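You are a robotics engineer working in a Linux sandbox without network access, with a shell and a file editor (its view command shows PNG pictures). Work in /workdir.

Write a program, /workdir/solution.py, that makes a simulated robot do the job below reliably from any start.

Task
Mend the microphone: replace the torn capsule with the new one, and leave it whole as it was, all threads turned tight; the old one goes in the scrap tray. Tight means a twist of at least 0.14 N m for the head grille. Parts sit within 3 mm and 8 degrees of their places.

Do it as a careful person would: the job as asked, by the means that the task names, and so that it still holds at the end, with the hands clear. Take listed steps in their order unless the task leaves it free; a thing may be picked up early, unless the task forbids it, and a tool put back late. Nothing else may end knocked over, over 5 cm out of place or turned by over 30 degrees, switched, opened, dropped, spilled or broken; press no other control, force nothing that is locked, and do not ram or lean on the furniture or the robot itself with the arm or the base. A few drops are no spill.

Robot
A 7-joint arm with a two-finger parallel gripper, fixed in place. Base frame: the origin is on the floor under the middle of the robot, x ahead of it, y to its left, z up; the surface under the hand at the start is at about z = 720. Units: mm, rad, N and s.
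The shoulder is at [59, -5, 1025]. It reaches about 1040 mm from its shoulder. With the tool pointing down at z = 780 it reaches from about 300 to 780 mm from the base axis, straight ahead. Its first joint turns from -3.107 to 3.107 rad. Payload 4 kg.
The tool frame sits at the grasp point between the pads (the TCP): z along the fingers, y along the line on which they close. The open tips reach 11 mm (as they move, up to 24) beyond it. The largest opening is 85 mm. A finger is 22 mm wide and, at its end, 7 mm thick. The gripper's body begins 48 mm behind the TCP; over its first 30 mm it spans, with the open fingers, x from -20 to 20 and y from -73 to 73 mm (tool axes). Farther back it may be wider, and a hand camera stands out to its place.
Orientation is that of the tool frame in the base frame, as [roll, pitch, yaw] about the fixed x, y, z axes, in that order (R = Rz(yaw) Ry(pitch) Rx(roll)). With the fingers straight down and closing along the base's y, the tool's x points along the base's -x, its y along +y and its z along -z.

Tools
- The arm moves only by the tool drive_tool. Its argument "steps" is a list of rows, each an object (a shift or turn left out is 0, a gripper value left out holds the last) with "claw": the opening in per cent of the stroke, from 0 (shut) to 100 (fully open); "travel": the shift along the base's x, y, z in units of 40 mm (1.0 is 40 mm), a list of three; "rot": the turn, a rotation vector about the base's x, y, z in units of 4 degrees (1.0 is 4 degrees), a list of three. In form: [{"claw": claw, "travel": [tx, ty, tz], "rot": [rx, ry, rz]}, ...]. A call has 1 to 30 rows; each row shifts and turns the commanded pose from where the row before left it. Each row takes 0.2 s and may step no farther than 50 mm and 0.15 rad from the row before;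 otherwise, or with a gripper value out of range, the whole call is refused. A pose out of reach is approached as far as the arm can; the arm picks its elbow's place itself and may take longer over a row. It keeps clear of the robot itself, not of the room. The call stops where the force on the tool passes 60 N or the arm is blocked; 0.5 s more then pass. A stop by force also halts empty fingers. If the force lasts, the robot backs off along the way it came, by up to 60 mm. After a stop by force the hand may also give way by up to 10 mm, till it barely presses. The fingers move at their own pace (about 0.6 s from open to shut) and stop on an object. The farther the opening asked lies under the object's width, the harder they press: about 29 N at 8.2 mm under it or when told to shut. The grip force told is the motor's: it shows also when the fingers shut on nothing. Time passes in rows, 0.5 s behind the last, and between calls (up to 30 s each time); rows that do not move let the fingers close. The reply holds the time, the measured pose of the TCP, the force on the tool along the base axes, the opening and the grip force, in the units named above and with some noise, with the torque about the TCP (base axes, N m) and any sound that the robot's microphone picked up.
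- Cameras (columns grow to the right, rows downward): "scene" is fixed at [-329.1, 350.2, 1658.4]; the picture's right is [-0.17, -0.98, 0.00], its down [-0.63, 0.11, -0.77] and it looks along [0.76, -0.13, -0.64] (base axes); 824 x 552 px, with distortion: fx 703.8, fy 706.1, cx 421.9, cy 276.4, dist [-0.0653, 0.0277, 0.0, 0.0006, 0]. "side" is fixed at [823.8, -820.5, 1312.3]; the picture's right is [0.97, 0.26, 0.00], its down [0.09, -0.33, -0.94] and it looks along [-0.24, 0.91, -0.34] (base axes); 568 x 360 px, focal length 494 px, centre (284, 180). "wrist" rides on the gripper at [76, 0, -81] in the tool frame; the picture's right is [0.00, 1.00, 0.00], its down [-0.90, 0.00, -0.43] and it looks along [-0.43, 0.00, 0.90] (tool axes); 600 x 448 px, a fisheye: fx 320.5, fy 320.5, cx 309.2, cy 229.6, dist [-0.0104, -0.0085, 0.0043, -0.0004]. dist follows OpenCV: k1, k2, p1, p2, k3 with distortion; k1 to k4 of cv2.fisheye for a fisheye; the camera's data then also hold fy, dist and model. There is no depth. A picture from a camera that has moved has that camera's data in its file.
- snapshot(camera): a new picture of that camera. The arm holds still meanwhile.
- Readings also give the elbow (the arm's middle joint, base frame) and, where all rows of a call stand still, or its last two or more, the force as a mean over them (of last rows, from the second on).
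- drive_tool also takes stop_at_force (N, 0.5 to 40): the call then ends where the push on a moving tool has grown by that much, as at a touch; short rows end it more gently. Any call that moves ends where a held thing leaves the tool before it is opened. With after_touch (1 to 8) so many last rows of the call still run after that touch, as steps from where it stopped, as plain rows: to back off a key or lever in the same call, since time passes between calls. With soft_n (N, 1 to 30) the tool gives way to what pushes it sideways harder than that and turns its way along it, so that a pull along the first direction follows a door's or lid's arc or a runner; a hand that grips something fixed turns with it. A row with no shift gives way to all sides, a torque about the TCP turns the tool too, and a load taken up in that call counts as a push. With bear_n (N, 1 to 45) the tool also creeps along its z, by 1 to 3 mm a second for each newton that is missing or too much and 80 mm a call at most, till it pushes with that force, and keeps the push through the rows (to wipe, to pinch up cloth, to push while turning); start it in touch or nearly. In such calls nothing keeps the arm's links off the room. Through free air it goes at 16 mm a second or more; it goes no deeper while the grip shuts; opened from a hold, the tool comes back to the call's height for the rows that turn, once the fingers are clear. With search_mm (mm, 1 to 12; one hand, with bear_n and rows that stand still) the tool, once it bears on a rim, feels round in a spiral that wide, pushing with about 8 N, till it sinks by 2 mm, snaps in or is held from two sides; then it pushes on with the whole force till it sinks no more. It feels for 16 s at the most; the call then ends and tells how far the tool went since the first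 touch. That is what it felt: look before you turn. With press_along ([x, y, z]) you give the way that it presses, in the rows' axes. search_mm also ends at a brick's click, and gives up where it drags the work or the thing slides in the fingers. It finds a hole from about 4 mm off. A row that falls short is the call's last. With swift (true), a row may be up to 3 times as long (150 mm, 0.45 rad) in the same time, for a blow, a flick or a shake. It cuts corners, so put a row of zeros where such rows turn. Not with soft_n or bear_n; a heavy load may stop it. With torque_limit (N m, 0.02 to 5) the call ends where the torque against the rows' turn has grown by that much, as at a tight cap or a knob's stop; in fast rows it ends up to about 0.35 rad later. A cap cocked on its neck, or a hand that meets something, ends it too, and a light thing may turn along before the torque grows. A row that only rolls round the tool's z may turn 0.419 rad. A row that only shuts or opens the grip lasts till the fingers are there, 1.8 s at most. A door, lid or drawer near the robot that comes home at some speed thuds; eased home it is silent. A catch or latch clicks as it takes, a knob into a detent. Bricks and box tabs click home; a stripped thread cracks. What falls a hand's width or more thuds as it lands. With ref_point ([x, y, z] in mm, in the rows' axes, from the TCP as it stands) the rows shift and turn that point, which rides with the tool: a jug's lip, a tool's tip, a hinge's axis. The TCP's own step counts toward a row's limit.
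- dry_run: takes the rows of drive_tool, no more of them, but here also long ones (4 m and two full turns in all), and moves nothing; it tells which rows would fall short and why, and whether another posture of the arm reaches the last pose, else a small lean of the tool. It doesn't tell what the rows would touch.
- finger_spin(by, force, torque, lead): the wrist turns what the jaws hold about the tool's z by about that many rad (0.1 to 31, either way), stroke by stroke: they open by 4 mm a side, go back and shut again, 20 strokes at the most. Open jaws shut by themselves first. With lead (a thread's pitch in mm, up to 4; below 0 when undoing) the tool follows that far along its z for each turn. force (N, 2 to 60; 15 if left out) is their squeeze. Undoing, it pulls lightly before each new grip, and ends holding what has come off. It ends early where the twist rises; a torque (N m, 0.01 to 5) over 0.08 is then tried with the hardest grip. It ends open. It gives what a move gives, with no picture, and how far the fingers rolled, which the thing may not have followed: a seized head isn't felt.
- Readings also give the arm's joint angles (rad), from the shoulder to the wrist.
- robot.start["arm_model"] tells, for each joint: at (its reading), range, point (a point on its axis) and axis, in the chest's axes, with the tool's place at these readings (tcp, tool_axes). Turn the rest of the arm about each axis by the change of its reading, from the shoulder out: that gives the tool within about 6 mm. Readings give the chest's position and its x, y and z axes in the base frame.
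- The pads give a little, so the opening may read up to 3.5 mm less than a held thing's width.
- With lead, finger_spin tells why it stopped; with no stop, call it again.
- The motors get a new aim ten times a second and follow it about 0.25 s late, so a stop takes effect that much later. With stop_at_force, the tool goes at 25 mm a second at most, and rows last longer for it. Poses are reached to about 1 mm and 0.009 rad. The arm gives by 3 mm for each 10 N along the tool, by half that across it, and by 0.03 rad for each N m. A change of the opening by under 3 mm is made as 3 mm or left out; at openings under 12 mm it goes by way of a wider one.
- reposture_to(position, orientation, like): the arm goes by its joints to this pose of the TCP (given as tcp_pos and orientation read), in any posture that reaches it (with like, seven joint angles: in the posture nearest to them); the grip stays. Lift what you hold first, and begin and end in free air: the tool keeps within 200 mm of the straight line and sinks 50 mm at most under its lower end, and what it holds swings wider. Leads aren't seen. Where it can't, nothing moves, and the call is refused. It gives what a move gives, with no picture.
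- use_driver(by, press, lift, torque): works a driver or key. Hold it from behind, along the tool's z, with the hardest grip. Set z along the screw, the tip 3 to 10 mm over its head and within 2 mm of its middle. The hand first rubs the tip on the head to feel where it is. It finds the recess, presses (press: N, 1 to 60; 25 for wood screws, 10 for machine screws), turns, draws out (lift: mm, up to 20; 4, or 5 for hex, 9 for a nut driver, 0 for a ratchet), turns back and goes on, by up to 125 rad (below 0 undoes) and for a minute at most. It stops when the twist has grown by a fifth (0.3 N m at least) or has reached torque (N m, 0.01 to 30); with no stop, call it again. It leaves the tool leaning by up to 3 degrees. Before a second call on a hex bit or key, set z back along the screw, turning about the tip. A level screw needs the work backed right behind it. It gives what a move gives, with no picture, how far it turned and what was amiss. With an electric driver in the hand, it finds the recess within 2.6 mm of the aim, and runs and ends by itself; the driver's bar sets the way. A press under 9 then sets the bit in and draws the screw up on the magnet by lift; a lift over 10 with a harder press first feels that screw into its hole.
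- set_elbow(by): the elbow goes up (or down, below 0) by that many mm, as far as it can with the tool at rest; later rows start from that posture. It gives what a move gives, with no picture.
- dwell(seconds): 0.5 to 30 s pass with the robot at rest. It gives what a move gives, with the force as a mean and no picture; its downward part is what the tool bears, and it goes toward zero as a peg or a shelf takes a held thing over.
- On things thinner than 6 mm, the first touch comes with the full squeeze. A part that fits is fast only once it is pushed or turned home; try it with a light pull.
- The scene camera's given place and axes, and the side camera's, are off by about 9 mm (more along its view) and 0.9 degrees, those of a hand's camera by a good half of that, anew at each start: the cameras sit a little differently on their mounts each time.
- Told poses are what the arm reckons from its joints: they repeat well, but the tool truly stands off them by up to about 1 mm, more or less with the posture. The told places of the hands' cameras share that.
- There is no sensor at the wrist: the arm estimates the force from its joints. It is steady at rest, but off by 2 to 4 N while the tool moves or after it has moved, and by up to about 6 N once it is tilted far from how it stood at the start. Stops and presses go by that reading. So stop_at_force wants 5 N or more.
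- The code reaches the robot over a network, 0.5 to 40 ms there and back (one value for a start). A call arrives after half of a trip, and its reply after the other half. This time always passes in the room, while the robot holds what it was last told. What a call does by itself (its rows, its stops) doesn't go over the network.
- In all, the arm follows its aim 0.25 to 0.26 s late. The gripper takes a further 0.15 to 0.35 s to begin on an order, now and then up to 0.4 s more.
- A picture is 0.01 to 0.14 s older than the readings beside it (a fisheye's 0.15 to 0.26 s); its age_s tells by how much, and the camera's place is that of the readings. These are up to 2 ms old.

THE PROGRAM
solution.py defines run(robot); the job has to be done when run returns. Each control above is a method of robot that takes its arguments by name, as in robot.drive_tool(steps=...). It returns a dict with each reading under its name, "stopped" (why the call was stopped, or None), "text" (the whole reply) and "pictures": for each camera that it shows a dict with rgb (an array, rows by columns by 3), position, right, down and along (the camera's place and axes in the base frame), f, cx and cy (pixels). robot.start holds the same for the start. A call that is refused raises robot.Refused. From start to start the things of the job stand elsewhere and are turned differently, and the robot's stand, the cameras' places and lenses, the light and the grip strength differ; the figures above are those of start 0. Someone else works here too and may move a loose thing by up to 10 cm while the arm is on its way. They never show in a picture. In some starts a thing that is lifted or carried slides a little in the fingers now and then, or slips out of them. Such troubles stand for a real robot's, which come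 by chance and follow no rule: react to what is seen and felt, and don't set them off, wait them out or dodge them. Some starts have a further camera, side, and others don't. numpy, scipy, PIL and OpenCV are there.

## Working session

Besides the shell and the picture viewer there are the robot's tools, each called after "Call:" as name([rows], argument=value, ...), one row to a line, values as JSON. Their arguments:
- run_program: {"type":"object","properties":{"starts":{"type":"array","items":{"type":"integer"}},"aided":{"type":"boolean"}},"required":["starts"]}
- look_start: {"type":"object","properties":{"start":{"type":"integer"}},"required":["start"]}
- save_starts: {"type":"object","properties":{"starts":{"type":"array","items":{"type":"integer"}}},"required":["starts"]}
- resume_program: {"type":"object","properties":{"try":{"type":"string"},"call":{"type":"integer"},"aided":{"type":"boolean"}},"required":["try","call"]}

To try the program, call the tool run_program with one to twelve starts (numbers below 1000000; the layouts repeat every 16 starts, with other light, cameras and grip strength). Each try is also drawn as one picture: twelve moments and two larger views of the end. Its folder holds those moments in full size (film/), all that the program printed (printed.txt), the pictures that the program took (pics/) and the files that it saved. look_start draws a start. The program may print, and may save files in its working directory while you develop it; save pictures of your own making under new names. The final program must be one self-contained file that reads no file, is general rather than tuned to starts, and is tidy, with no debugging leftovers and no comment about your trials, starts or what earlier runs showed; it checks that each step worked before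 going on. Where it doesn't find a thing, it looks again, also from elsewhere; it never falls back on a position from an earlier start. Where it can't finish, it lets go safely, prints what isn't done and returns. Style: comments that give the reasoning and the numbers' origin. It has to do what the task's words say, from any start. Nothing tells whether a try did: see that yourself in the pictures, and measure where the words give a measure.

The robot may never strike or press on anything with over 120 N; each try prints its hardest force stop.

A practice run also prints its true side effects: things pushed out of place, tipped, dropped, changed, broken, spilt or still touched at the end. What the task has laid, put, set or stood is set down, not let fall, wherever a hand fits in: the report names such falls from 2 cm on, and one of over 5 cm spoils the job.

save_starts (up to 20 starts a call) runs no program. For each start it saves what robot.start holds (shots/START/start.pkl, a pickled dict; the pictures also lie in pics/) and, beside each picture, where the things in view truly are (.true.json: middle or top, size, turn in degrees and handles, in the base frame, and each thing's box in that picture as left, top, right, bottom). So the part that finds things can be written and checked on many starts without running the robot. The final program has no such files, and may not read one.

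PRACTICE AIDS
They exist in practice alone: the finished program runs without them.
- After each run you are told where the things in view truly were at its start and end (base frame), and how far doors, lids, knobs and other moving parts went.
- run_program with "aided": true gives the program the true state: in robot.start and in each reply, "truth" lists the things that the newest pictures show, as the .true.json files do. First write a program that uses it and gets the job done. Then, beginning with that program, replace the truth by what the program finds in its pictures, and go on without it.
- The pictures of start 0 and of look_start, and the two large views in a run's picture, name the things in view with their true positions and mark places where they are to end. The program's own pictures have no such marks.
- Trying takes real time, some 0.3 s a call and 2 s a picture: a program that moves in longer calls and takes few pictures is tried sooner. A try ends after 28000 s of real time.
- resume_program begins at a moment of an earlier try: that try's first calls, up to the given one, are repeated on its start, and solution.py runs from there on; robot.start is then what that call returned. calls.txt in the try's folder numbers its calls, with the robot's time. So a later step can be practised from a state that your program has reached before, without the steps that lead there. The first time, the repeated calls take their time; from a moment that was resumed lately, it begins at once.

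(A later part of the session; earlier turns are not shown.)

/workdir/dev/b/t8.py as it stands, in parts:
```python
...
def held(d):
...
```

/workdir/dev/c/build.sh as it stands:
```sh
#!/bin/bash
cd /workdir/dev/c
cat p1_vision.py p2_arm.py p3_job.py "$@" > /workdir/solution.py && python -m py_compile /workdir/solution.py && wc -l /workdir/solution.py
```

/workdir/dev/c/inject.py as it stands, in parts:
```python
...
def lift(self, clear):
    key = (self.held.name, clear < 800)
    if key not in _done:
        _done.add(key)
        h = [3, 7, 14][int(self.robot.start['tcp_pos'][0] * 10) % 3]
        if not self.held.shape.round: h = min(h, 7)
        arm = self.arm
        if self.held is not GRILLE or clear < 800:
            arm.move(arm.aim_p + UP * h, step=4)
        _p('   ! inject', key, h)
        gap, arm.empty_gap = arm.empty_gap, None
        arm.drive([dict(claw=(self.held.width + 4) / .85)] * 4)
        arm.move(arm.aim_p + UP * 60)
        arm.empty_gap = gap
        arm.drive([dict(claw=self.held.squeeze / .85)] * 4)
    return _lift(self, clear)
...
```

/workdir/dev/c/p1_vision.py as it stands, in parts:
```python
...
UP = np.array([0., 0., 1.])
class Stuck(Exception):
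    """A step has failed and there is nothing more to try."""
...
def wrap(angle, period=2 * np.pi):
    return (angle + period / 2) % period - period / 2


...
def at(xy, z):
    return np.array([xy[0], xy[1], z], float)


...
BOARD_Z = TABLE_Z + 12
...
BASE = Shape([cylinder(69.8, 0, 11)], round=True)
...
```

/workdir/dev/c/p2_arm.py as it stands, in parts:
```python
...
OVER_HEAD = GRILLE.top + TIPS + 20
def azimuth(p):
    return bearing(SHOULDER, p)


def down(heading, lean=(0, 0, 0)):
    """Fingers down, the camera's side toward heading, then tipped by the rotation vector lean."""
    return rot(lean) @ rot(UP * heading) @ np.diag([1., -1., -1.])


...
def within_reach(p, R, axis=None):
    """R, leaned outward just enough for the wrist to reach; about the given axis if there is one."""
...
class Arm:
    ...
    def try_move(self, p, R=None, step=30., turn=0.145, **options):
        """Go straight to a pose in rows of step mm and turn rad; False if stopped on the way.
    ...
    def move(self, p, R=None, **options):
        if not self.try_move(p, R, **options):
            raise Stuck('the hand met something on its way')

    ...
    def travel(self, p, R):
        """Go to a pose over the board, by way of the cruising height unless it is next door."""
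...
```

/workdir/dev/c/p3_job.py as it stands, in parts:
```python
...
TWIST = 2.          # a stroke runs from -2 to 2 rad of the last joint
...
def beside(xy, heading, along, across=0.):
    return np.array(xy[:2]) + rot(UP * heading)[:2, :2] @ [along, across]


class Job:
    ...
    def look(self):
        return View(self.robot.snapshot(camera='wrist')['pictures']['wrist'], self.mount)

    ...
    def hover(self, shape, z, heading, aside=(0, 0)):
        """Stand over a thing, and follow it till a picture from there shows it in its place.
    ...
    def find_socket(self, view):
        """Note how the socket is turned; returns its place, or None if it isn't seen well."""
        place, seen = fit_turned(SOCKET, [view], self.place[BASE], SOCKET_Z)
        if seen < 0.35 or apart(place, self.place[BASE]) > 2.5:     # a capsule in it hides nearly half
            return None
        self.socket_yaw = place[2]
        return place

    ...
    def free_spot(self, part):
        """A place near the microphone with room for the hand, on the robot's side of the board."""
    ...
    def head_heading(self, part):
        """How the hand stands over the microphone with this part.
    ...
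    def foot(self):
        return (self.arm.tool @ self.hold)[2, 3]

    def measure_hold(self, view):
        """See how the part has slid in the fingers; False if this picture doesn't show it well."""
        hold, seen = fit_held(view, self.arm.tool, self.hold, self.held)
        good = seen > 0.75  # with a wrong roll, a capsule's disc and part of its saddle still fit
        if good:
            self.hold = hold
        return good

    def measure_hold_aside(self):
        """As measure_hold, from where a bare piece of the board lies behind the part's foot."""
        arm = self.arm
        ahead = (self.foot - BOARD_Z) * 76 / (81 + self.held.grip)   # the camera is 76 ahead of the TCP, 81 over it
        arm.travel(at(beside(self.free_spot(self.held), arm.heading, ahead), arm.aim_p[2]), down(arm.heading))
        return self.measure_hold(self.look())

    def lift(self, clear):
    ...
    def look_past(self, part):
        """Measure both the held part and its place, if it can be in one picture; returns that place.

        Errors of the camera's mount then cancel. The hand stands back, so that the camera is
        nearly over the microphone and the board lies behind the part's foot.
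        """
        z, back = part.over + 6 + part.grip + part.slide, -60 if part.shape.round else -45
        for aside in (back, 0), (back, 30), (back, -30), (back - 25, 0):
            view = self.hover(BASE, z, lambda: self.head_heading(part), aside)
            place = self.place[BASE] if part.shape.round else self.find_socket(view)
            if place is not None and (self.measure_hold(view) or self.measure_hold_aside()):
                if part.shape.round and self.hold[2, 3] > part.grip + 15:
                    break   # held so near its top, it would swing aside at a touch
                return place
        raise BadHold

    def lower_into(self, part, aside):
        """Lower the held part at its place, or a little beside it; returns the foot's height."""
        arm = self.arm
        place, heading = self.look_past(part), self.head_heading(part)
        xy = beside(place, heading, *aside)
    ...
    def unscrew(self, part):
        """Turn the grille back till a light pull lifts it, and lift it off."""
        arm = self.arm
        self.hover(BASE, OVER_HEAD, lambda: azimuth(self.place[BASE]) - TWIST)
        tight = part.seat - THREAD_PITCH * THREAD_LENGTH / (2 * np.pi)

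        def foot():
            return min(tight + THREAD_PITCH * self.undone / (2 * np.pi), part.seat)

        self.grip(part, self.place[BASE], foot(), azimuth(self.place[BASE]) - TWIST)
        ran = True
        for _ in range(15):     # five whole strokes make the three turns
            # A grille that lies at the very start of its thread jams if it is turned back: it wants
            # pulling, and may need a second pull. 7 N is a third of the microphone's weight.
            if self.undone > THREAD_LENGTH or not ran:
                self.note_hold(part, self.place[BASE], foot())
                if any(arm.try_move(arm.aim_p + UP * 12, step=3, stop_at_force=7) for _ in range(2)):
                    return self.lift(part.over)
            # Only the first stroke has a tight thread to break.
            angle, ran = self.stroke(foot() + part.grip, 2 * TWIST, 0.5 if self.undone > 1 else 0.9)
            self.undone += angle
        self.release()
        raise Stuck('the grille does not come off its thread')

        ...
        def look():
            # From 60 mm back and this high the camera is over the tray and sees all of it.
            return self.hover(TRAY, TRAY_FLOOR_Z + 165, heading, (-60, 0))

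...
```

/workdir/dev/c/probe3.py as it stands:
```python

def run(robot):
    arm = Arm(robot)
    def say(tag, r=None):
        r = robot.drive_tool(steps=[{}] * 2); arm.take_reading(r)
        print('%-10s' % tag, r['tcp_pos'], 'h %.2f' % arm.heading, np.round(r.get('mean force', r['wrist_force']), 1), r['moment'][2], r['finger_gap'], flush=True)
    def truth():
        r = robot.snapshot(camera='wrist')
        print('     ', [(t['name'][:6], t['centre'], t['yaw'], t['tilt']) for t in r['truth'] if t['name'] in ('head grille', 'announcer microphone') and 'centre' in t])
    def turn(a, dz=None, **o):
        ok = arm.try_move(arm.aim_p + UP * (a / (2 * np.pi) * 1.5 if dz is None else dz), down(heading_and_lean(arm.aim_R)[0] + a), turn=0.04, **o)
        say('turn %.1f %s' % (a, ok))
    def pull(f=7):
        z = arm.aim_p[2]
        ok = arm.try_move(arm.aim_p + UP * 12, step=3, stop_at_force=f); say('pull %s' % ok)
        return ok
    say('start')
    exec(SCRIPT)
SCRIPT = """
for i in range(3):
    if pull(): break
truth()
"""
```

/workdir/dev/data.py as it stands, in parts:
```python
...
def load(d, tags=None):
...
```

```bash
cd /workdir/dev/c; python rep.py 042 | sed -e "s/! SLIP ! lift Slipped('a part has slipped out of the fingers')/S/g; s/! inject//g; s/, \(np.\)\?\(False\|True\)_\?)//g; s/! SLIP//g"
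```

```text
042_start1 t997 Fxy5  ('head grille' 7   ('pop screen' 7   ('torn capsule' 7   mic turn 1.4  ('new capsule' 7  H[-2.0,7.7,14.2][-7,-14]/0.28 n:57.5 H[-3.6,-5.7,11.7][-5,11]/0.25 n:51.8 +1.1 +0.0 search:True  ('pop screen' 7  p:51.1 +1.1 +0.0  ('head grille' 7  h:42.7 s0.62 s0.02 -0.1 
042_start2 t997 Fxy4  ('head grille' 3  s0.26 s0.22 s0.26  ('pop screen' 3   ('torn capsule' 3   mic turn 1.4  ('new capsule' 3  H[0.2,-0.7,0.0][0,1]/0.72 H[0.0,0.0,0.0][0,0]/0.00 H[-0.1,2.8,-0.2][0,-6]/0.86 n:56.7 H[-1.3,0.4,4.0][0,0]/0.73 H[2.9,10.5,6.2][1,-16]/0.15 n:52.0 +1.1 +0.1  ('pop screen' 3  p:51.4 +1.2 +0.3  ('head grille' 3  h:43.0 s0.87 s0.36 +0.3 
042_start3 t993 Fxy5  ('head grille' 3   ('pop screen' 3   ('torn capsule' 3   mic turn 1.4  ('new capsule' 3  H[-0.6,0.0,-0.0][-2,-1]/0.53 n:57.8 H[-3.3,-0.5,5.3][-4,1]/0.50 n:51.6 +1.1 +0.0  ('pop screen' 3  p:51.1 +1.3 +0.1  ('head grille' 3  h:43.1 s0.93 s0.02 +0.1 
042_start4 t595 Fxy4  ('head grille' 14   ('pop screen' 14   ('torn capsule' 7   mic turn 1.4  ('new capsule' 7  H[-3.9,-7.6,7.8][-9,15]/0.34 H[-2.0,-0.5,-0.0][-1,0]/0.07 H[-5.0,-8.4,6.1][-11,16]/0.46 H[-1.8,4.8,-0.5][0,-10]/0.05 H[4.8,-4.6,-1.4][15,9]/0.43 H[0.0,0.0,0.0][0,0]/0.00 ! lower_into BadHold() NOT DONE
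042_start5 t968 Fxy6  ('head grille' 3   ('pop screen' 3   ('torn capsule' 3   mic turn 0.7  ('new capsule' 3  H[-0.8,-0.0,0.0][1,0]/0.44 n:57.6 H[0.1,-0.1,-0.0][1,0]/0.44 n:51.8 +1.1 +0.0  ('pop screen' 3  p:51.3 +1.1 -0.1  ('head grille' 3  h:42.8 s0.87 s0.03 +0.0 
042_start6 t562 Fxy3  ('head grille' 14   ('pop screen' 14   ('torn capsule' 7   mic turn 0.7  ('new capsule' 7  H[-0.2,-0.1,-0.0][0,0]/0.48 H[-0.1,0.1,-0.0][1,-1]/0.67 H[-0.5,-0.3,-0.0][0,0]/0.51 H[-0.3,0.3,-0.0][0,-1]/0.68 H[-0.1,0.2,-0.0][0,-1]/0.67 H[-0.4,0.1,-0.0][0,0]/0.66 ! lower_into BadHold() NOT DONE
042_start7 t601 Fxy3  ('head grille' 7   ('pop screen' 7   ('torn capsule' 7   mic turn 1.4  ('new capsule' 7  H[-1.3,6.6,12.4][-2,-13]/0.23 H[-1.5,2.8,-0.1][0,-4]/0.56 H[-1.4,4.5,-0.2][0,-6]/0.22  ! lower_into Slipped('a part has slipped out of the fingers') ! grip Slipped('the fingers have missed the new capsule') ! grip Slipped('the fingers have missed the new capsule') ! grip Slipped('the fingers have missed the new capsule') NOT DONE
042_start9 t628 Fxy4  ('head grille' 7  s0.07 s0.14 s0.14 s0.10 s0.15  ('pop screen' 7   ('torn capsule' 7   mic turn 0.7  ('new capsule' 7  H[0.1,0.4,-0.0][2,0]/0.73 H[0.0,0.0,0.0][0,0]/0.00 H[-0.8,0.6,-0.0][0,1]/0.58 H[0.0,0.0,0.0][0,0]/0.00 H[-0.7,1.0,-0.0][1,0]/0.59 H[0.0,0.0,0.0][0,0]/0.00 ! lower_into BadHold() NOT DONE
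```

```bash
cd /workdir/dev/c; cat > w13.py <<'E'
from off import *
rows=[]
for s in 4,6,9,7:
    V=load('/workdir/runs/042_start%d'%s)
    idx=[i for i,v in enumerate(V) if 'look_past' in v['tag']][:4]
    ims=[cv2.resize(V[i]['pic']['rgb'],None,fx=.55,fy=.55) for i in idx]
    while len(ims)<4: ims.append(0*ims[0])
    rows.append(np.hstack(ims))
cv2.imwrite('/workdir/v/w13.png',np.vstack(rows)[...,::-1])
E
python w13.py; cd /workdir/runs; f=042_start7/log.txt; n=$(grep -n "lower_into Slipped" $f | head -1 | cut -d: -f1); sed -n "$((n-14)),$((n))p" $f | sed 's/screen.*//' | cut -c1-200;  f=042_start9/log.txt; n=$(grep -n "stroke 0.07" $f | head -1 | cut -d: -f1); sed -n "$((n-9)),$((n+3))p" $f | cut -c1-170
```

```text
 289 t523 rise<travel<hover [860.1, 18.8, 1011.0] h-1.21 F [-0.5  0.5 -1.1] Mz 0.0 g 31.6 q3 0.59   
 290 t526 travel<hover<look_past [646.8, 250.7, 1011.2] h-1.17 F [-0.5 -0.8  0.2] Mz -0.01 g 31.6 q3 0.63   
 291 t529 travel<hover<look_past [646.7, 251.4, 919.3] h-1.17 F [ 0.7 -0.2  0.2] Mz 0.05 g 31.3 q3 0.61   
 292 pic39 hover<look_past<lower_into new[646, 251, 908]/23/7 
   fit base [637.2  197.9    2.36] 0.85
   fit socket [636.56 197.64   0.4 ] 0.61
   > fit_held [-1.42  4.51 -0.16] [ 0.37 -5.89] 0.22
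   > free_spot [-194.75  -94.75]
 293 t532 rise<travel<measure_hold_aside [647.2, 250.5, 1011.0] h-1.17 F [-0.9 -0.1  1.6] Mz 0.07 g 31.3 q3 0.60   
 294 t535 travel<measure_hold_aside<look_past [860.3, 18.6, 1011.5] h-1.21 F [-0.8  0.5 -1.7] Mz -0.05 g 31.3 q3 0.59   
 295 t537 travel<measure_hold_aside<look_past [860.5, 19.4, 920.7] h-1.19 F [ 0.2  0.  -0.2] Mz 0.16 g 22.4 q3 0.57  STOP in row 8: the held thing left the tool; the commande 
   ! SLIP
 296 pic40 travel<measure_hold_aside<look_past new[876, 76, 738]/46/90 
 297 pic41 travel<measure_hold_aside<look_past new[876, 76, 738]/46/90 
   ! lower_into Slipped('a part has slipped out of the fingers')
 105 t195 sink<grip<unscrew [638.4, 340.3, 892.5] h-1.47 F [-1.5 -0.9  1.7] Mz 0.13 g 74.2 q3 0.69 {'stop_at_force': 9}  
 106 t197 jaws<grasp<grip [638.1, 340.3, 892.8] h-1.47 F [-1.8 -0.9  1.8] Mz 0.14 g 52.8 q3 0.69   
   > grip head grille hold [ 0.08 -0.02 50.  ]
 107 t198 unscrew<carry<remove_grille [638.2, 340.2, 892.7] h-1.47 F [-0.7  0.1  0.8] Mz 0.08 g 52.8 q3 0.69 {'stop_at_force': 7} STOP in row 3: the force on the tool cha
 108 t199 unscrew<carry<remove_grille [638.1, 340.1, 892.4] h-1.47 F [ 1.3 -2.8  1.6] Mz 0.12 g 52.5 q3 0.68 {'stop_at_force': 7} STOP in row 3: the force on the tool cha
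 109 t201 jaws<stroke<unscrew [638.3, 340.4, 892.8] h-1.47 F [ 0.6 -2.1  0.8] Mz -0.02 g 68.0 q3 0.68   
 110 t202 stroke<unscrew<carry [638.3, 340.4, 892.8] h-1.47 F [ 0.5 -1.7  1.1] Mz -0.02 g 68.0 q3 0.68   
 111 t204 jaws<grasp<stroke [638.1, 340.3, 892.9] h-1.47 F [ 0.1 -1.8  1.4] Mz 0.01 g 52.5 q3 0.68   
 112 t205 stroke<unscrew<carry [638.4, 339.2, 892.8] h-1.40 F [ 0.1 -2.2  0.9] Mz -0.15 g 54.1 q3 0.67 {'torque_limit': 0.5} STOP in row 2: the torque grew by the amount 
   > stroke 0.07 False
 113 t206 unscrew<carry<remove_grille [638.4, 339.2, 892.8] h-1.40 F [ 0.5 -1.3  0.9] Mz -0.18 g 54.1 q3 0.66 {'stop_at_force': 7} STOP in row 3: the force on the tool ch
 114 t207 unscrew<carry<remove_grille [638.4, 339.2, 892.8] h-1.40 F [ 0.4 -1.2  0.9] Mz -0.16 g 54.1 q3 0.66 {'stop_at_force': 7} STOP in row 3: the force on the tool ch
 115 t209 jaws<stroke<unscrew [638.1, 340.3, 892.8] h-1.40 F [-0.1 -0.9  0.8] Mz -0.08 g 68.0 q3 0.66   
```

View /workdir/v/w13.png

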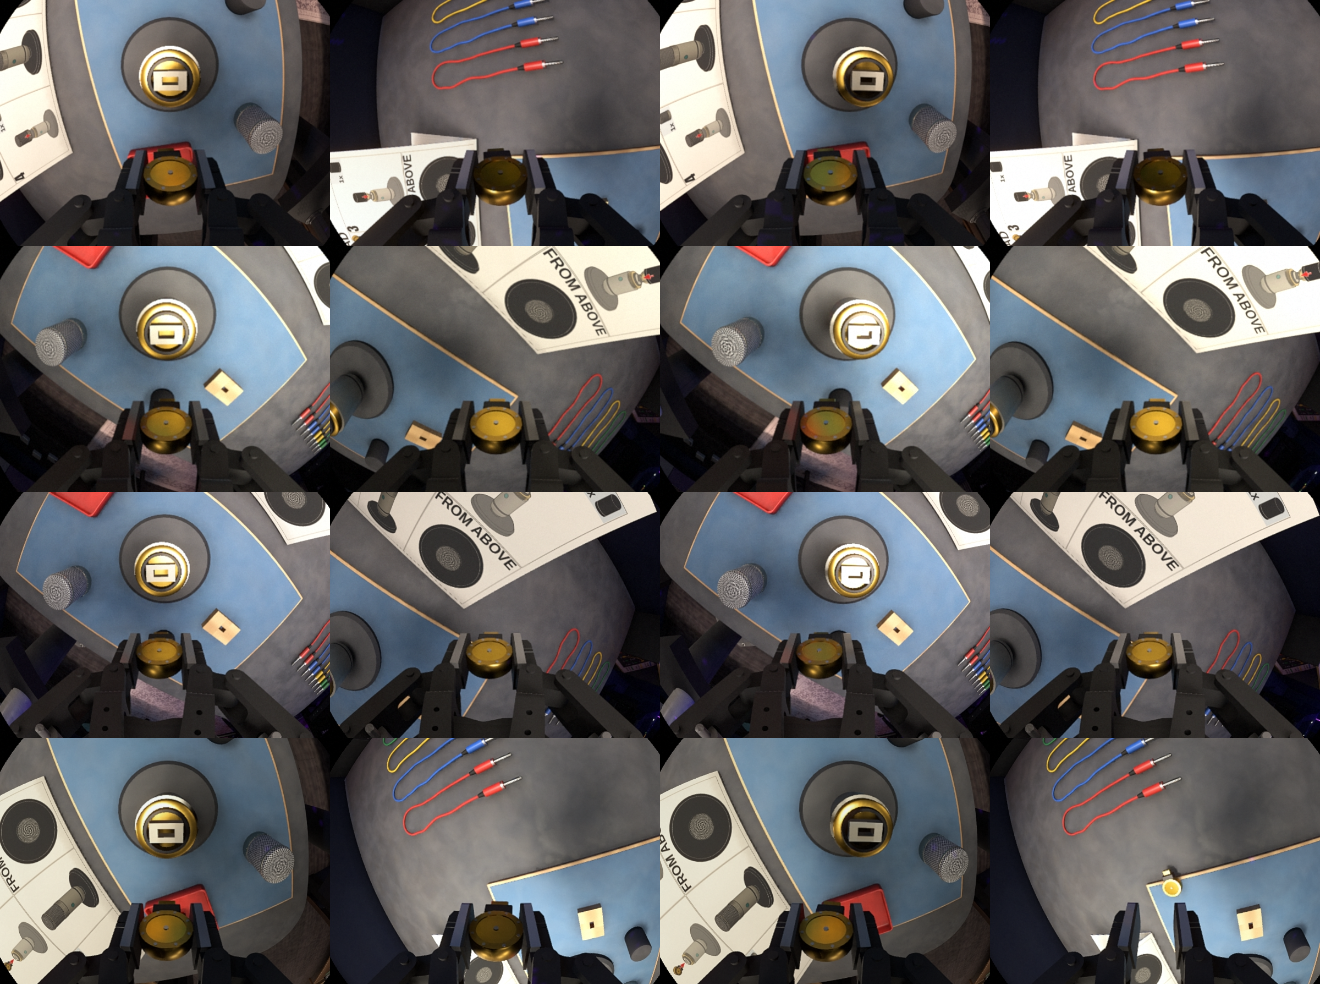

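```bash
cd /workdir/dev/c; python - <<'E'
p=open('probe3.py').read()
p=p[:p.index('SCRIPT = """')]+'''SCRIPT = """
for i in range(4):
    ok = arm.try_move(arm.aim_p + UP * 12, step=1, stop_at_force=11); say('pull %s' % ok)
    if ok: break
truth()
"""
'''
open('probe3.py','w').write(p)
E
./build.sh probe3.py; f=/workdir/runs/042_start2/log.txt; n=$(grep -n "stroke 0.26" $f | head -1 | cut -d: -f1); sed -n "$((n-8)),$((n))p" $f | cut -c1-170
```

```text
1095 /workdir/solution.py
 101 t194 unscrew<carry<remove_grille [709.8, 200.8, 893.7] h-1.70 F [-0.9  0.1  1.5] Mz -0.07 g 54.0 q3 0.41 {'stop_at_force': 7} STOP in row 4: the force on the tool ch
 102 t195 unscrew<carry<remove_grille [709.8, 200.8, 892.9] h-1.70 F [-0.6 -0.2  2.3] Mz -0.08 g 54.0 q3 0.40 {'stop_at_force': 7} STOP in row 3: the force on the tool ch
 103 t197 jaws<stroke<unscrew [709.8, 200.8, 893.8] h-1.70 F [-0.1 -0.5  1. ] Mz -0.12 g 68.0 q3 0.41   
 104 t198 stroke<unscrew<carry [710.6, 199.8, 893.7] h-1.70 F [ 0.2 -0.   1. ] Mz -0.15 g 68.0 q3 0.40   
 105 t199 trim<stroke<unscrew [711.0, 200.7, 892.9] h-1.70 F [ 1.2 -0.3  1.9] Mz -0.11 g 68.0 q3 0.41   
 106 t200 trim<stroke<unscrew [709.8, 200.7, 892.8] h-1.70 F [ 1.3 -0.7  1.4] Mz -0.04 g 68.0 q3 0.40   
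 107 t202 jaws<grasp<stroke [709.8, 200.7, 892.9] h-1.70 F [ 1.3 -0.7  1.5] Mz -0.06 g 54.0 q3 0.40   
 108 t203 stroke<unscrew<carry [709.8, 200.8, 892.8] h-1.45 F [0.2 0.  2. ] Mz -0.12 g 54.0 q3 0.36 {'torque_limit': 0.5} STOP in row 4: the torque grew by the amount ask
   > stroke 0.26 False
```

Call:
resume_program(try="042_start9", call=106, aided=true)

```text
start 9: the program ran to its end; ended at 202 s after 4 calls; force stops 0; side effects: mic grille is still touched; picture: runs/043_start9/film.png
truly, at the start (base frame, mm): capsule middle [723.0, 214.0, 761.0], turned -45.0 degrees; head grille middle [638.0, 342.0, 875.0], turned -45.0 degrees; scrap tray top [539.0, 504.0, 736.0], turned -45.0 degrees
truly, at the end (base frame, mm): capsule middle [723.0, 214.0, 761.0], turned -45.0 degrees; head grille middle [638.0, 341.0, 891.0], turned 20.0 degrees; scrap tray top [539.0, 504.0, 736.0], turned -45.0 degrees; announcer microphone middle [638.0, 341.0, 795.0], turned -45.0 degrees; blue work board middle [617.0, 320.0, 733.0], turned -45.0 degrees; scrap tray middle [539.0, 504.0, 743.0], turned -45.0 degrees; microphone leaflet middle [819.0, 583.0, 853.0], turned -54.0 degrees; red synthesiser plug middle [958.0, 90.0, 727.0], turned -45.0 degrees
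start      [638.2, 340.3, 893.0] h -1.47 [-1.6 -0.8  1.6] 0.14 52.8
pull True  [638.6, 340.2, 904.6] h -1.47 [-0.6 -0.9 -0.5] 0.06 52.8
      [('head g', [638.0, 341.0, 891.0], 20.0, 0), ('announ', [638.0, 341.0, 795.0], -45.0, 0)]
```

```bash
cd /workdir/dev/c; python - <<'E'
def edit(f, pairs):
    p=open(f).read()
    for a,b in pairs:
        assert p.count(a)==1,(f,a,p.count(a))
        p=p.replace(a,b)
    open(f,'w').write(p)
edit('p3_job.py',[
('''    def measure_hold_aside(self):
        """As measure_hold, from where a bare piece of the board lies behind the part's foot."""
        arm = self.arm
        ahead = (self.foot - BOARD_Z) * 76 / (81 + self.held.grip)   # the camera is 76 ahead of the TCP, 81 over it
        arm.travel(at(beside(self.free_spot(self.held), arm.heading, ahead), arm.aim_p[2]), down(arm.heading))
        return self.measure_hold(self.look())
''','''    def measure_hold_turning(self):
        """As measure_hold, turning over the microphone till bare board lies behind the part's foot."""
        arm = self.arm
        p = at(self.place[BASE], max(arm.aim_p[2], OVER_HEAD))
        headings = azimuth(p) + np.linspace(-TWIST, TWIST, 7)
        for heading in sorted(headings, key=lambda heading: abs(wrap(heading - arm.heading))):
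            arm.move(p, within_reach(p, down(heading)))
            if self.measure_hold(self.look()):
                return True
        return False
'''),
('''        for aside in (back, 0), (back, 30), (back, -30), (back - 25, 0):
            view = self.hover(BASE, z, lambda: self.head_heading(part), aside)
            place = self.place[BASE] if part.shape.round else self.find_socket(view)
            if place is not None and (self.measure_hold(view) or self.measure_hold_aside()):
                if part.shape.round and self.hold[2, 3] > part.grip + 15:
                    break   # held so near its top, it would swing aside at a touch
                return place
        raise BadHold
''','''        for aside in (back, 0), (back, 30), (back, -30), (back - 25, 0):
            view = self.hover(BASE, z, lambda: self.head_heading(part), aside)
            place = self.place[BASE] if part.shape.round else self.find_socket(view)
            if place is not None:
                break
        else:
            raise Stuck('the socket is not to be seen')
        if not (self.measure_hold(view) or self.measure_hold_turning()):
            raise BadHold
        if part.shape.round and self.hold[2, 3] > part.grip + 15:
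            raise BadHold   # held so near its top, it would swing aside at a touch
        return place
'''),
('''            # A grille that lies at the very start of its thread jams if it is turned back: it wants
            # pulling, and may need a second pull. 7 N is a third of the microphone's weight.
''','''            # A grille that lies at the very start of its thread jams if it is turned back, so
            # the pull comes first. It is slow, and ends at half of the microphone's weight.
'''),
('''                if any(arm.try_move(arm.aim_p + UP * 12, step=3, stop_at_force=7) for _ in range(2)):
''','''                if arm.try_move(arm.aim_p + UP * 12, step=1, stop_at_force=11):
'''),
])
E
./build.sh debug.py inject.py
```

```text
1175 /workdir/solution.py
```

Call:
run_program(starts=[2,4,6,7,9,11,13,14], aided=true)

```text
start 2: the program ran to its end; ended at 1055 s after 601 calls; force stops 0; side effects: none; picture: runs/044_start2/film.png
truly, at the start (base frame, mm): capsule middle [794.0, 73.0, 761.0], turned -45.0 degrees; head grille middle [709.0, 200.0, 875.0], turned -45.0 degrees; scrap tray top [610.0, 363.0, 736.0], turned -45.0 degrees
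truly, at the end (base frame, mm): capsule middle [710.0, 200.0, 873.0], turned 22.0 degrees; head grille middle [710.0, 200.0, 875.0], turned 114.0 degrees; torn capsule middle [611.0, 363.0, 759.0], turned -58.0 degrees; scrap tray top [611.0, 363.0, 736.0], turned -45.0 degrees; announcer microphone middle [710.0, 200.0, 795.0], turned 21.0 degrees; blue work board middle [688.0, 179.0, 733.0], turned -45.0 degrees; microphone leaflet middle [950.0, 311.0, 853.0], turned -45.0 degrees; scrap tray middle [611.0, 363.0, 743.0], turned -45.0 degrees
The microphone is mended.

start 4: the program ran to its end; ended at 465 s after 264 calls; force stops 0; side effects: mic torn was dropped, not set down; picture: runs/044_start4/film.png
truly, at the start (base frame, mm): capsule middle [759.0, -33.0, 761.0], turned -45.0 degrees; head grille middle [674.0, 94.0, 875.0], turned -45.0 degrees; scrap tray top [575.0, 257.0, 736.0], turned -45.0 degrees
truly, at the end (base frame, mm): capsule middle [759.0, -33.0, 761.0], turned -45.0 degrees; pop screen middle [650.0, -45.0, 758.0], turned -127.0 degrees; head grille middle [517.0, 89.0, 768.0], turned 165.0 degrees; torn capsule middle [734.0, 47.0, 748.0], turned 47.0 degrees; scrap tray top [575.0, 257.0, 736.0], turned -45.0 degrees; announcer microphone middle [673.0, 95.0, 795.0], turned -45.0 degrees; blue work board middle [652.0, 73.0, 733.0], turned -45.0 degrees; scrap tray middle [575.0, 257.0, 743.0], turned -45.0 degrees; microphone leaflet middle [951.0, 239.0, 853.0], turned -52.0 degrees
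Stopped: the torn capsule does not stay in the fingers. Not done: put the torn capsule in the scrap tray; fit the new capsule; put the pop screen back; screw the head grille on tight.

start 6: the program ran to its end; ended at 1031 s after 596 calls; force stops 0; side effects: none; picture: runs/044_start6/film.png
truly, at the start (base frame, mm): capsule middle [723.0, 2.0, 761.0], turned -45.0 degrees; head grille middle [638.0, 130.0, 875.0], turned -45.0 degrees; scrap tray top [539.0, 292.0, 736.0], turned -45.0 degrees; announcer microphone middle [638.0, 130.0, 795.0], turned -45.0 degrees; blue work board middle [617.0, 108.0, 733.0], turned -45.0 degrees
truly, at the end (base frame, mm): capsule middle [637.0, 131.0, 873.0], turned -7.0 degrees; head grille middle [637.0, 131.0, 875.0], turned 128.0 degrees; torn capsule middle [539.0, 292.0, 759.0], turned -59.0 degrees; scrap tray top [539.0, 292.0, 736.0], turned -45.0 degrees; announcer microphone middle [637.0, 131.0, 795.0], turned -6.0 degrees; blue work board middle [617.0, 108.0, 733.0], turned -45.0 degrees; scrap tray middle [539.0, 292.0, 743.0], turned -45.0 degrees; microphone leaflet middle [902.0, 335.0, 853.0], turned -51.0 degrees
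The microphone is mended.

start 7: the program ran to its end; ended at 1040 s after 586 calls; force stops 0; side effects: none; picture: runs/044_start7/film.png
truly, at the start (base frame, mm): capsule middle [723.0, 73.0, 761.0], turned -45.0 degrees; head grille middle [638.0, 200.0, 875.0], turned -45.0 degrees; scrap tray top [539.0, 363.0, 736.0], turned -45.0 degrees
truly, at the end (base frame, mm): capsule middle [638.0, 201.0, 873.0], turned 24.0 degrees; head grille middle [638.0, 201.0, 875.0], turned 109.0 degrees; torn capsule middle [539.0, 363.0, 759.0], turned -53.0 degrees; scrap tray top [540.0, 363.0, 736.0], turned -45.0 degrees; announcer microphone middle [638.0, 201.0, 795.0], turned 24.0 degrees; blue work board middle [617.0, 179.0, 733.0], turned -45.0 degrees; microphone leaflet middle [782.0, 424.0, 853.0], turned -45.0 degrees; scrap tray middle [540.0, 363.0, 743.0], turned -45.0 degrees
The microphone is mended.

start 9: the program ran to its end; ended at 914 s after 516 calls; force stops 0; side effects: none; picture: runs/044_start9/film.png
truly, at the start (base frame, mm): capsule middle [723.0, 214.0, 761.0], turned -45.0 degrees; head grille middle [638.0, 342.0, 875.0], turned -45.0 degrees; scrap tray top [539.0, 504.0, 736.0], turned -45.0 degrees
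truly, at the end (base frame, mm): capsule middle [639.0, 340.0, 873.0], turned -7.0 degrees; head grille middle [639.0, 340.0, 875.0], turned 107.0 degrees; torn capsule middle [539.0, 504.0, 759.0], turned -43.0 degrees; scrap tray top [540.0, 504.0, 736.0], turned -45.0 degrees; announcer microphone middle [639.0, 340.0, 795.0], turned -7.0 degrees; blue work board middle [617.0, 320.0, 733.0], turned -45.0 degrees; scrap tray middle [540.0, 504.0, 743.0], turned -45.0 degrees; microphone leaflet middle [819.0, 583.0, 853.0], turned -54.0 degrees
The microphone is mended.

start 11: the program ran to its end; ended at 930 s after 513 calls; force stops 0; side effects: none; picture: runs/044_start11/film.png
truly, at the start (base frame, mm): capsule middle [653.0, 73.0, 761.0], turned -45.0 degrees; head grille middle [568.0, 200.0, 875.0], turned -45.0 degrees; scrap tray top [469.0, 363.0, 736.0], turned -45.0 degrees; announcer microphone middle [568.0, 200.0, 795.0], turned -45.0 degrees; blue work board middle [547.0, 179.0, 733.0], turned -45.0 degrees
truly, at the end (base frame, mm): capsule middle [568.0, 201.0, 873.0], turned -100.0 degrees; head grille middle [568.0, 201.0, 875.0], turned 116.0 degrees; torn capsule middle [470.0, 364.0, 759.0], turned -48.0 degrees; scrap tray top [469.0, 363.0, 736.0], turned -45.0 degrees; announcer microphone middle [568.0, 201.0, 795.0], turned -101.0 degrees; blue work board middle [547.0, 179.0, 733.0], turned -45.0 degrees; scrap tray middle [469.0, 363.0, 743.0], turned -45.0 degrees; microphone leaflet middle [826.0, 411.0, 853.0], turned -31.0 degrees
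The microphone is mended.

start 13: the program ran to its end; ended at 928 s after 519 calls; force stops 0; side effects: none; picture: runs/044_start13/film.png
truly, at the start (base frame, mm): capsule middle [759.0, 108.0, 761.0], turned -45.0 degrees; head grille middle [674.0, 236.0, 875.0], turned -45.0 degrees; scrap tray top [575.0, 398.0, 736.0], turned -45.0 degrees
truly, at the end (base frame, mm): capsule middle [675.0, 236.0, 873.0], turned -46.0 degrees; head grille middle [675.0, 236.0, 875.0], turned 121.0 degrees; torn capsule middle [575.0, 399.0, 759.0], turned -52.0 degrees; scrap tray top [576.0, 398.0, 736.0], turned -45.0 degrees; announcer microphone middle [675.0, 236.0, 795.0], turned -45.0 degrees; blue work board middle [653.0, 214.0, 733.0], turned -45.0 degrees; scrap tray middle [576.0, 398.0, 743.0], turned -45.0 degrees; microphone leaflet middle [856.0, 468.0, 853.0], turned -42.0 degrees
The microphone is mended.

start 14: the program ran to its end; ended at 1029 s after 576 calls; force stops 0; side effects: none; picture: runs/044_start14/film.png
truly, at the start (base frame, mm): capsule middle [723.0, 144.0, 761.0], turned -45.0 degrees; head grille middle [639.0, 271.0, 875.0], turned -45.0 degrees; scrap tray top [540.0, 433.0, 736.0], turned -45.0 degrees
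truly, at the end (base frame, mm): capsule middle [639.0, 272.0, 873.0], turned 30.0 degrees; head grille middle [639.0, 272.0, 875.0], turned 109.0 degrees; torn capsule middle [540.0, 435.0, 759.0], turned -48.0 degrees; scrap tray top [541.0, 434.0, 736.0], turned -45.0 degrees; announcer microphone middle [639.0, 272.0, 795.0], turned 29.0 degrees; blue work board middle [618.0, 250.0, 733.0], turned -45.0 degrees; scrap tray middle [541.0, 434.0, 743.0], turned -45.0 degrees; microphone leaflet middle [894.0, 457.0, 853.0], turned -48.0 degrees
The microphone is mended.
```

```bash
cd /workdir/dev/c; python rep.py 044 | sed -e "s/! SLIP ! lift Slipped('a part has slipped out of the fingers')/S/g; s/! inject//g; s/, \(np.\)\?\(False\|True\)_\?)//g; s/! SLIP//g"
```

```text
044_start2 t1055 Fxy5  ('head grille' 3   ('pop screen' 3   ('torn capsule' 3   mic turn 1.4  ('new capsule' 3  H[-0.7,-0.3,-0.0][1,0]/0.68 n:56.8 H[0.7,-3.1,-0.2][0,6]/0.57 H[0.6,-3.3,-0.2][-1,7]/0.82 n:57.5 H[-0.0,-0.1,0.0][0,-1]/0.57 H[0.2,0.2,0.0][0,0]/0.82 n:57.3 H[-0.3,-0.6,-0.0][0,0]/0.64 n:52.0 +1.1 -0.2 search:True  ('pop screen' 3  p:53.2 p:50.7 +1.1 +0.0  ('head grille' 3  h:42.4 s0.69 s0.17 +0.0 
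044_start4 t465 Fxy4  ('head grille' 14   ('pop screen' 14   ('torn capsule' 7  ! grip Slipped('the fingers have missed the torn capsule') ! grip Slipped('the fingers have missed the torn capsule') ! grip Slipped('the fingers have missed the torn capsule') ! grip Slipped('the fingers have missed the torn capsule') NOT DONE
044_start6 t1031 Fxy6  ('head grille' 14   ('pop screen' 14   ('torn capsule' 7   mic turn 0.7  ('new capsule' 7  H[-0.2,1.0,-0.0][1,-1]/0.47 H[0.3,1.1,-0.0][1,-1]/0.65 n:57.4 H[0.6,-0.1,-0.0][0,0]/0.44 H[-1.2,-0.1,2.6][0,-2]/0.63 n:56.9 H[1.5,-1.4,-0.1][2,3]/0.41 H[0.8,0.1,-0.0][0,0]/0.63 n:58.0 H[-2.3,0.5,4.3][0,-2]/0.46 H[0.2,-0.2,-0.0][0,0]/0.60 n:57.5 H[0.4,-0.5,0.0][0,0]/0.47 H[-1.5,0.3,3.0][0,-1]/0.59 n:58.1 H[-2.7,0.4,3.8][0,-2]/0.46 H[0.3,-0.2,-0.0][1,0]/0.60 n(0.9, 0):57.6 H[-2.1,0.9,3.0][0,-1]/0.46 H[-0.0,0.4,-0.0][0,0]/0.60 n:57.9 H[-1.3,-0.1,2.6][0,-1]/0.49 H[0.5,0.1,-0.0][0,0]/0.58 n(-0.9, 0):52.0 +1.3 +0.0  ('pop screen' 14  p:50.2 -0.2  ('head grille' 14  h:43.0 s0.91 s0.03 +0.1 
044_start7 t1040 Fxy5  ('head grille' 7   ('pop screen' 7   ('torn capsule' 7   mic turn 1.4  ('new capsule' 7  H[-1.0,5.9,13.8][-3,-12]/0.23 H[0.2,-11.5,-1.6][-1,19]/0.38 H[-0.9,-1.4,-0.0][0,3]/0.56 H[-1.4,-1.0,-0.1][0,4]/0.89 n:57.3 H[-2.7,-10.5,10.0][-6,18]/0.30 H[1.3,-10.1,-1.5][-1,15]/0.36 H[0.7,-2.0,-0.2][0,3]/0.53 H[-0.1,-2.1,-0.2][0,4]/0.89 n:57.2 H[1.0,-7.9,2.7][-2,14]/0.26 H[2.2,-9.7,-2.3][2,16]/0.30 H[0.9,-0.0,0.0][0,0]/0.55 n:58.9 H[-1.0,-6.9,5.8][-4,11]/0.26 H[0.4,-8.7,-1.6][-2,12]/0.33 H[0.7,-1.0,-0.1][0,1]/0.57 n:57.6 H[-0.6,-9.1,3.9][-2,16]/0.36 H[-1.6,-9.5,2.1][-4,17]/0.40 H[0.9,0.2,0.1][0,-1]/0.57 n:57.9 H[-2.9,-7.0,8.8][-3,15]/0.28 H[-3.0,-0.8,6.9][-7,2]/0.33 H[0.3,-0.5,2.6][0,1]/0.60 H[1.9,-0.1,-0.1][0,1]/0.87 n(0.9, 0):54.0 +1.5 +0.0  ('pop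 screen' 7  p:50.7 +1.3 +0.3  ('head grille' 7  H[-2.5,0.3,1.1][0,0]/0.92 h:42.1 s0.83 s0.30 -0.2 
044_start9 t914 Fxy6  ('head grille' 7   ('pop screen' 7   ('torn capsule' 7   mic turn 0.7  ('new capsule' 7  H[1.1,0.2,-0.0][2,1]/0.67 n:57.7 H[0.3,-0.1,0.0][1,-1]/0.61 n:51.8 +1.4 -0.1  ('pop screen' 7  p:51.7 +1.3 +0.2  ('head grille' 7  h:42.6 s0.65 s0.01 +0.3 
044_start11 t930 Fxy6  ('head grille' 3   ('pop screen' 3   ('torn capsule' 3   mic turn -1.0  ('new capsule' 3  H[-0.6,0.8,-0.0][0,0]/0.60 H[-0.5,0.4,0.0][0,0]/0.82 n:57.5 H[0.3,0.5,-0.0][0,0]/0.64 n:51.8 +1.1 +0.0  ('pop screen' 3  p:51.4 +1.2 -0.1  ('head grille' 3  h:42.6 s0.73 s0.21 +0.0 
044_start13 t928 Fxy8  ('head grille' 7   ('pop screen' 7   ('torn capsule' 7   mic turn 0  ('new capsule' 7  n:57.2 n:52.1 +1.1 -0.3  ('pop screen' 7  H[-0.6,1.9,0.0][0,0]/1.00 p:51.3 +1.0 -0.2  ('head grille' 7  search:True h:42.6 s0.63 s0.10 +0.1 
044_start14 t1029 Fxy5  ('head grille' 7   ('pop screen' 7   ('torn capsule' 7   mic turn 1.4  ('new capsule' 7  H[-1.9,4.4,14.0][-4,-10]/0.22 H[-0.1,-0.8,-0.0][0,0]/0.65 H[-1.3,-0.4,-0.0][-1,0]/0.65 H[0.2,-0.7,-0.0][1,0]/0.65 n:57.9 H[-4.1,-6.6,9.4][-5,13]/0.25 H[-0.4,-0.4,-0.0][0,0]/0.62 H[-1.1,-0.4,-0.0][-1,0]/0.68 H[0.3,-0.4,-0.0][1,0]/0.64 n:58.2 H[-2.0,-5.3,7.4][-4,10]/0.24 H[-1.1,2.0,-0.1][0,-5]/0.60 H[-1.6,2.2,-0.1][-1,-5]/0.60 H[-0.6,2.1,-0.1][-1,-4]/0.62 H[-0.5,2.6,-0.1][0,-5]/0.90 n:57.0 H[1.3,10.0,12.4][0,-18]/0.36 H[0.0,-0.9,0.0][0,1]/0.62 H[-0.8,-0.7,0.0][0,1]/0.61 H[0.5,-0.3,0.0][0,0]/0.68 n:53.0 +1.1 +0.0  ('pop screen' 7  p:51.5 +1.5 +0.3  ('head grille' 7  H[-0.1,0.0,1.8][0,0]/1.00 h:43.9 s0.64 s0.01 +0.2 
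```

```bash
cd /workdir/dev/c; ./build.sh debug.py; sed -n '/def measure_hold(/,/def lift/p;/def look_past/,/def lower_into/p;/def stroke/,/the steps/p' p3_job.py
```

```text
1140 /workdir/solution.py
    def measure_hold(self, view):
        """See how the part has slid in the fingers; False if this picture doesn't show it well."""
        hold, seen = fit_held(view, self.arm.tool, self.hold, self.held)
        good = seen > 0.75  # with a wrong roll, a capsule's disc and part of its saddle still fit
        if good:
            self.hold = hold
        return good

    def measure_hold_turning(self):
        """As measure_hold, turning over the microphone till bare board lies behind the part's foot."""
        arm = self.arm
        p = at(self.place[BASE], max(arm.aim_p[2], OVER_HEAD))
        headings = azimuth(p) + np.linspace(-TWIST, TWIST, 7)
        for heading in sorted(headings, key=lambda heading: abs(wrap(heading - arm.heading))):
            arm.move(p, within_reach(p, down(heading)))
            if self.measure_hold(self.look()):
                return True
        return False

    def lift(self, clear):
    def look_past(self, part):
        """Measure both the held part and its place, if it can be in one picture; returns that place.

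        Errors of the camera's mount then cancel. The hand stands back, so that the camera is
        nearly over the microphone and the board lies behind the part's foot.
        """
        z, back = part.over + 6 + part.grip + part.slide, -60 if part.shape.round else -45
        for aside in (back, 0), (back, 30), (back, -30), (back - 25, 0):
            view = self.hover(BASE, z, lambda: self.head_heading(part), aside)
            place = self.place[BASE] if part.shape.round else self.find_socket(view)
            if place is not None:
                break
        else:
            raise Stuck('the socket is not to be seen')
        if not (self.measure_hold(view) or self.measure_hold_turning()):
            raise BadHold
        if part.shape.round and self.hold[2, 3] > part.grip + 15:
            raise BadHold   # held so near its top, it would swing aside at a touch
        return place

    def lower_into(self, part, aside):
    def stroke(self, z, sweep, torque, turn=0.145):
        """Take the grille anew and turn it by sweep, following the thread; above 0 undoes it.

        Returns the angle turned, and whether the stroke ran to its end without meeting that torque.
        """
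        arm, xy = self.arm, self.place[BASE]
        arm.jaws(GRILLE.width + 14)
        arm.move(at(xy, z), down(azimuth(xy) - sweep / 2))
        arm.trim(0.5)
        arm.grasp(GRILLE)
        end = at(xy, z + sweep / (2 * np.pi) * THREAD_PITCH)
        ran = arm.try_move(end, down(azimuth(xy) + sweep / 2), turn=turn, torque_limit=torque)
        return abs(sweep / 2 + wrap(arm.heading - azimuth(xy))), ran

    def unscrew(self, part):
        """Turn the grille back till a light pull lifts it, and lift it off."""
        arm = self.arm
        self.hover(BASE, OVER_HEAD, lambda: azimuth(self.place[BASE]) - TWIST)
        tight = part.seat - THREAD_PITCH * THREAD_LENGTH / (2 * np.pi)

        def foot():
            return min(tight + THREAD_PITCH * self.undone / (2 * np.pi), part.seat)

        self.grip(part, self.place[BASE], foot(), azimuth(self.place[BASE]) - TWIST)
        ran = True
        for _ in range(15):     # five whole strokes make the three turns
            # A grille that lies at the very start of its thread jams if it is turned back, so
            # the pull comes first. It is slow, and ends at half of the microphone's weight.
            if self.undone > THREAD_LENGTH or not ran:
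                self.note_hold(part, self.place[BASE], foot())
                if arm.try_move(arm.aim_p + UP * 12, step=1, stop_at_force=11):
                    return self.lift(part.over)
            # Only the first stroke has a tight thread to break.
            angle, ran = self.stroke(foot() + part.grip, 2 * TWIST, 0.5 if self.undone > 1 else 0.9)
            self.undone += angle
        self.release()
        raise Stuck('the grille does not come off its thread')

    def screw_tight(self):
        """Turn the grille down to the end of its thread; True if it met the twist there.

        The job asks for 0.14 N m. The arm's estimate wanders by 0.15, so the turn ends at 0.5,
        which is still too little to turn the microphone on the board.
        """
        turned, stops = 0., 0
        while turned < 2 * THREAD_LENGTH and stops < 2:     # a second stop, on a fresh grip, confirms the first
            z = GRILLE.seat + GRILLE.grip - 1 - THREAD_PITCH * min(turned, THREAD_LENGTH) / (2 * np.pi)
            # Near the end a stroke is slow, and short enough for one call: the limit counts from a call's start.
            sweep, turn = (2 * TWIST, 0.145) if turned + 2 * TWIST < THREAD_LENGTH - 1 and not stops else (1.1, 0.04)
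            angle, ran = self.stroke(z, -sweep, 0.5, turn)
            turned += angle
            stops = 0 if ran else stops + 1 if angle < 0.4 else 1
        self.arm.jaws(GRILLE.width + 20)
        return stops == 2

    # ------------------------------------------------------------ the steps
```

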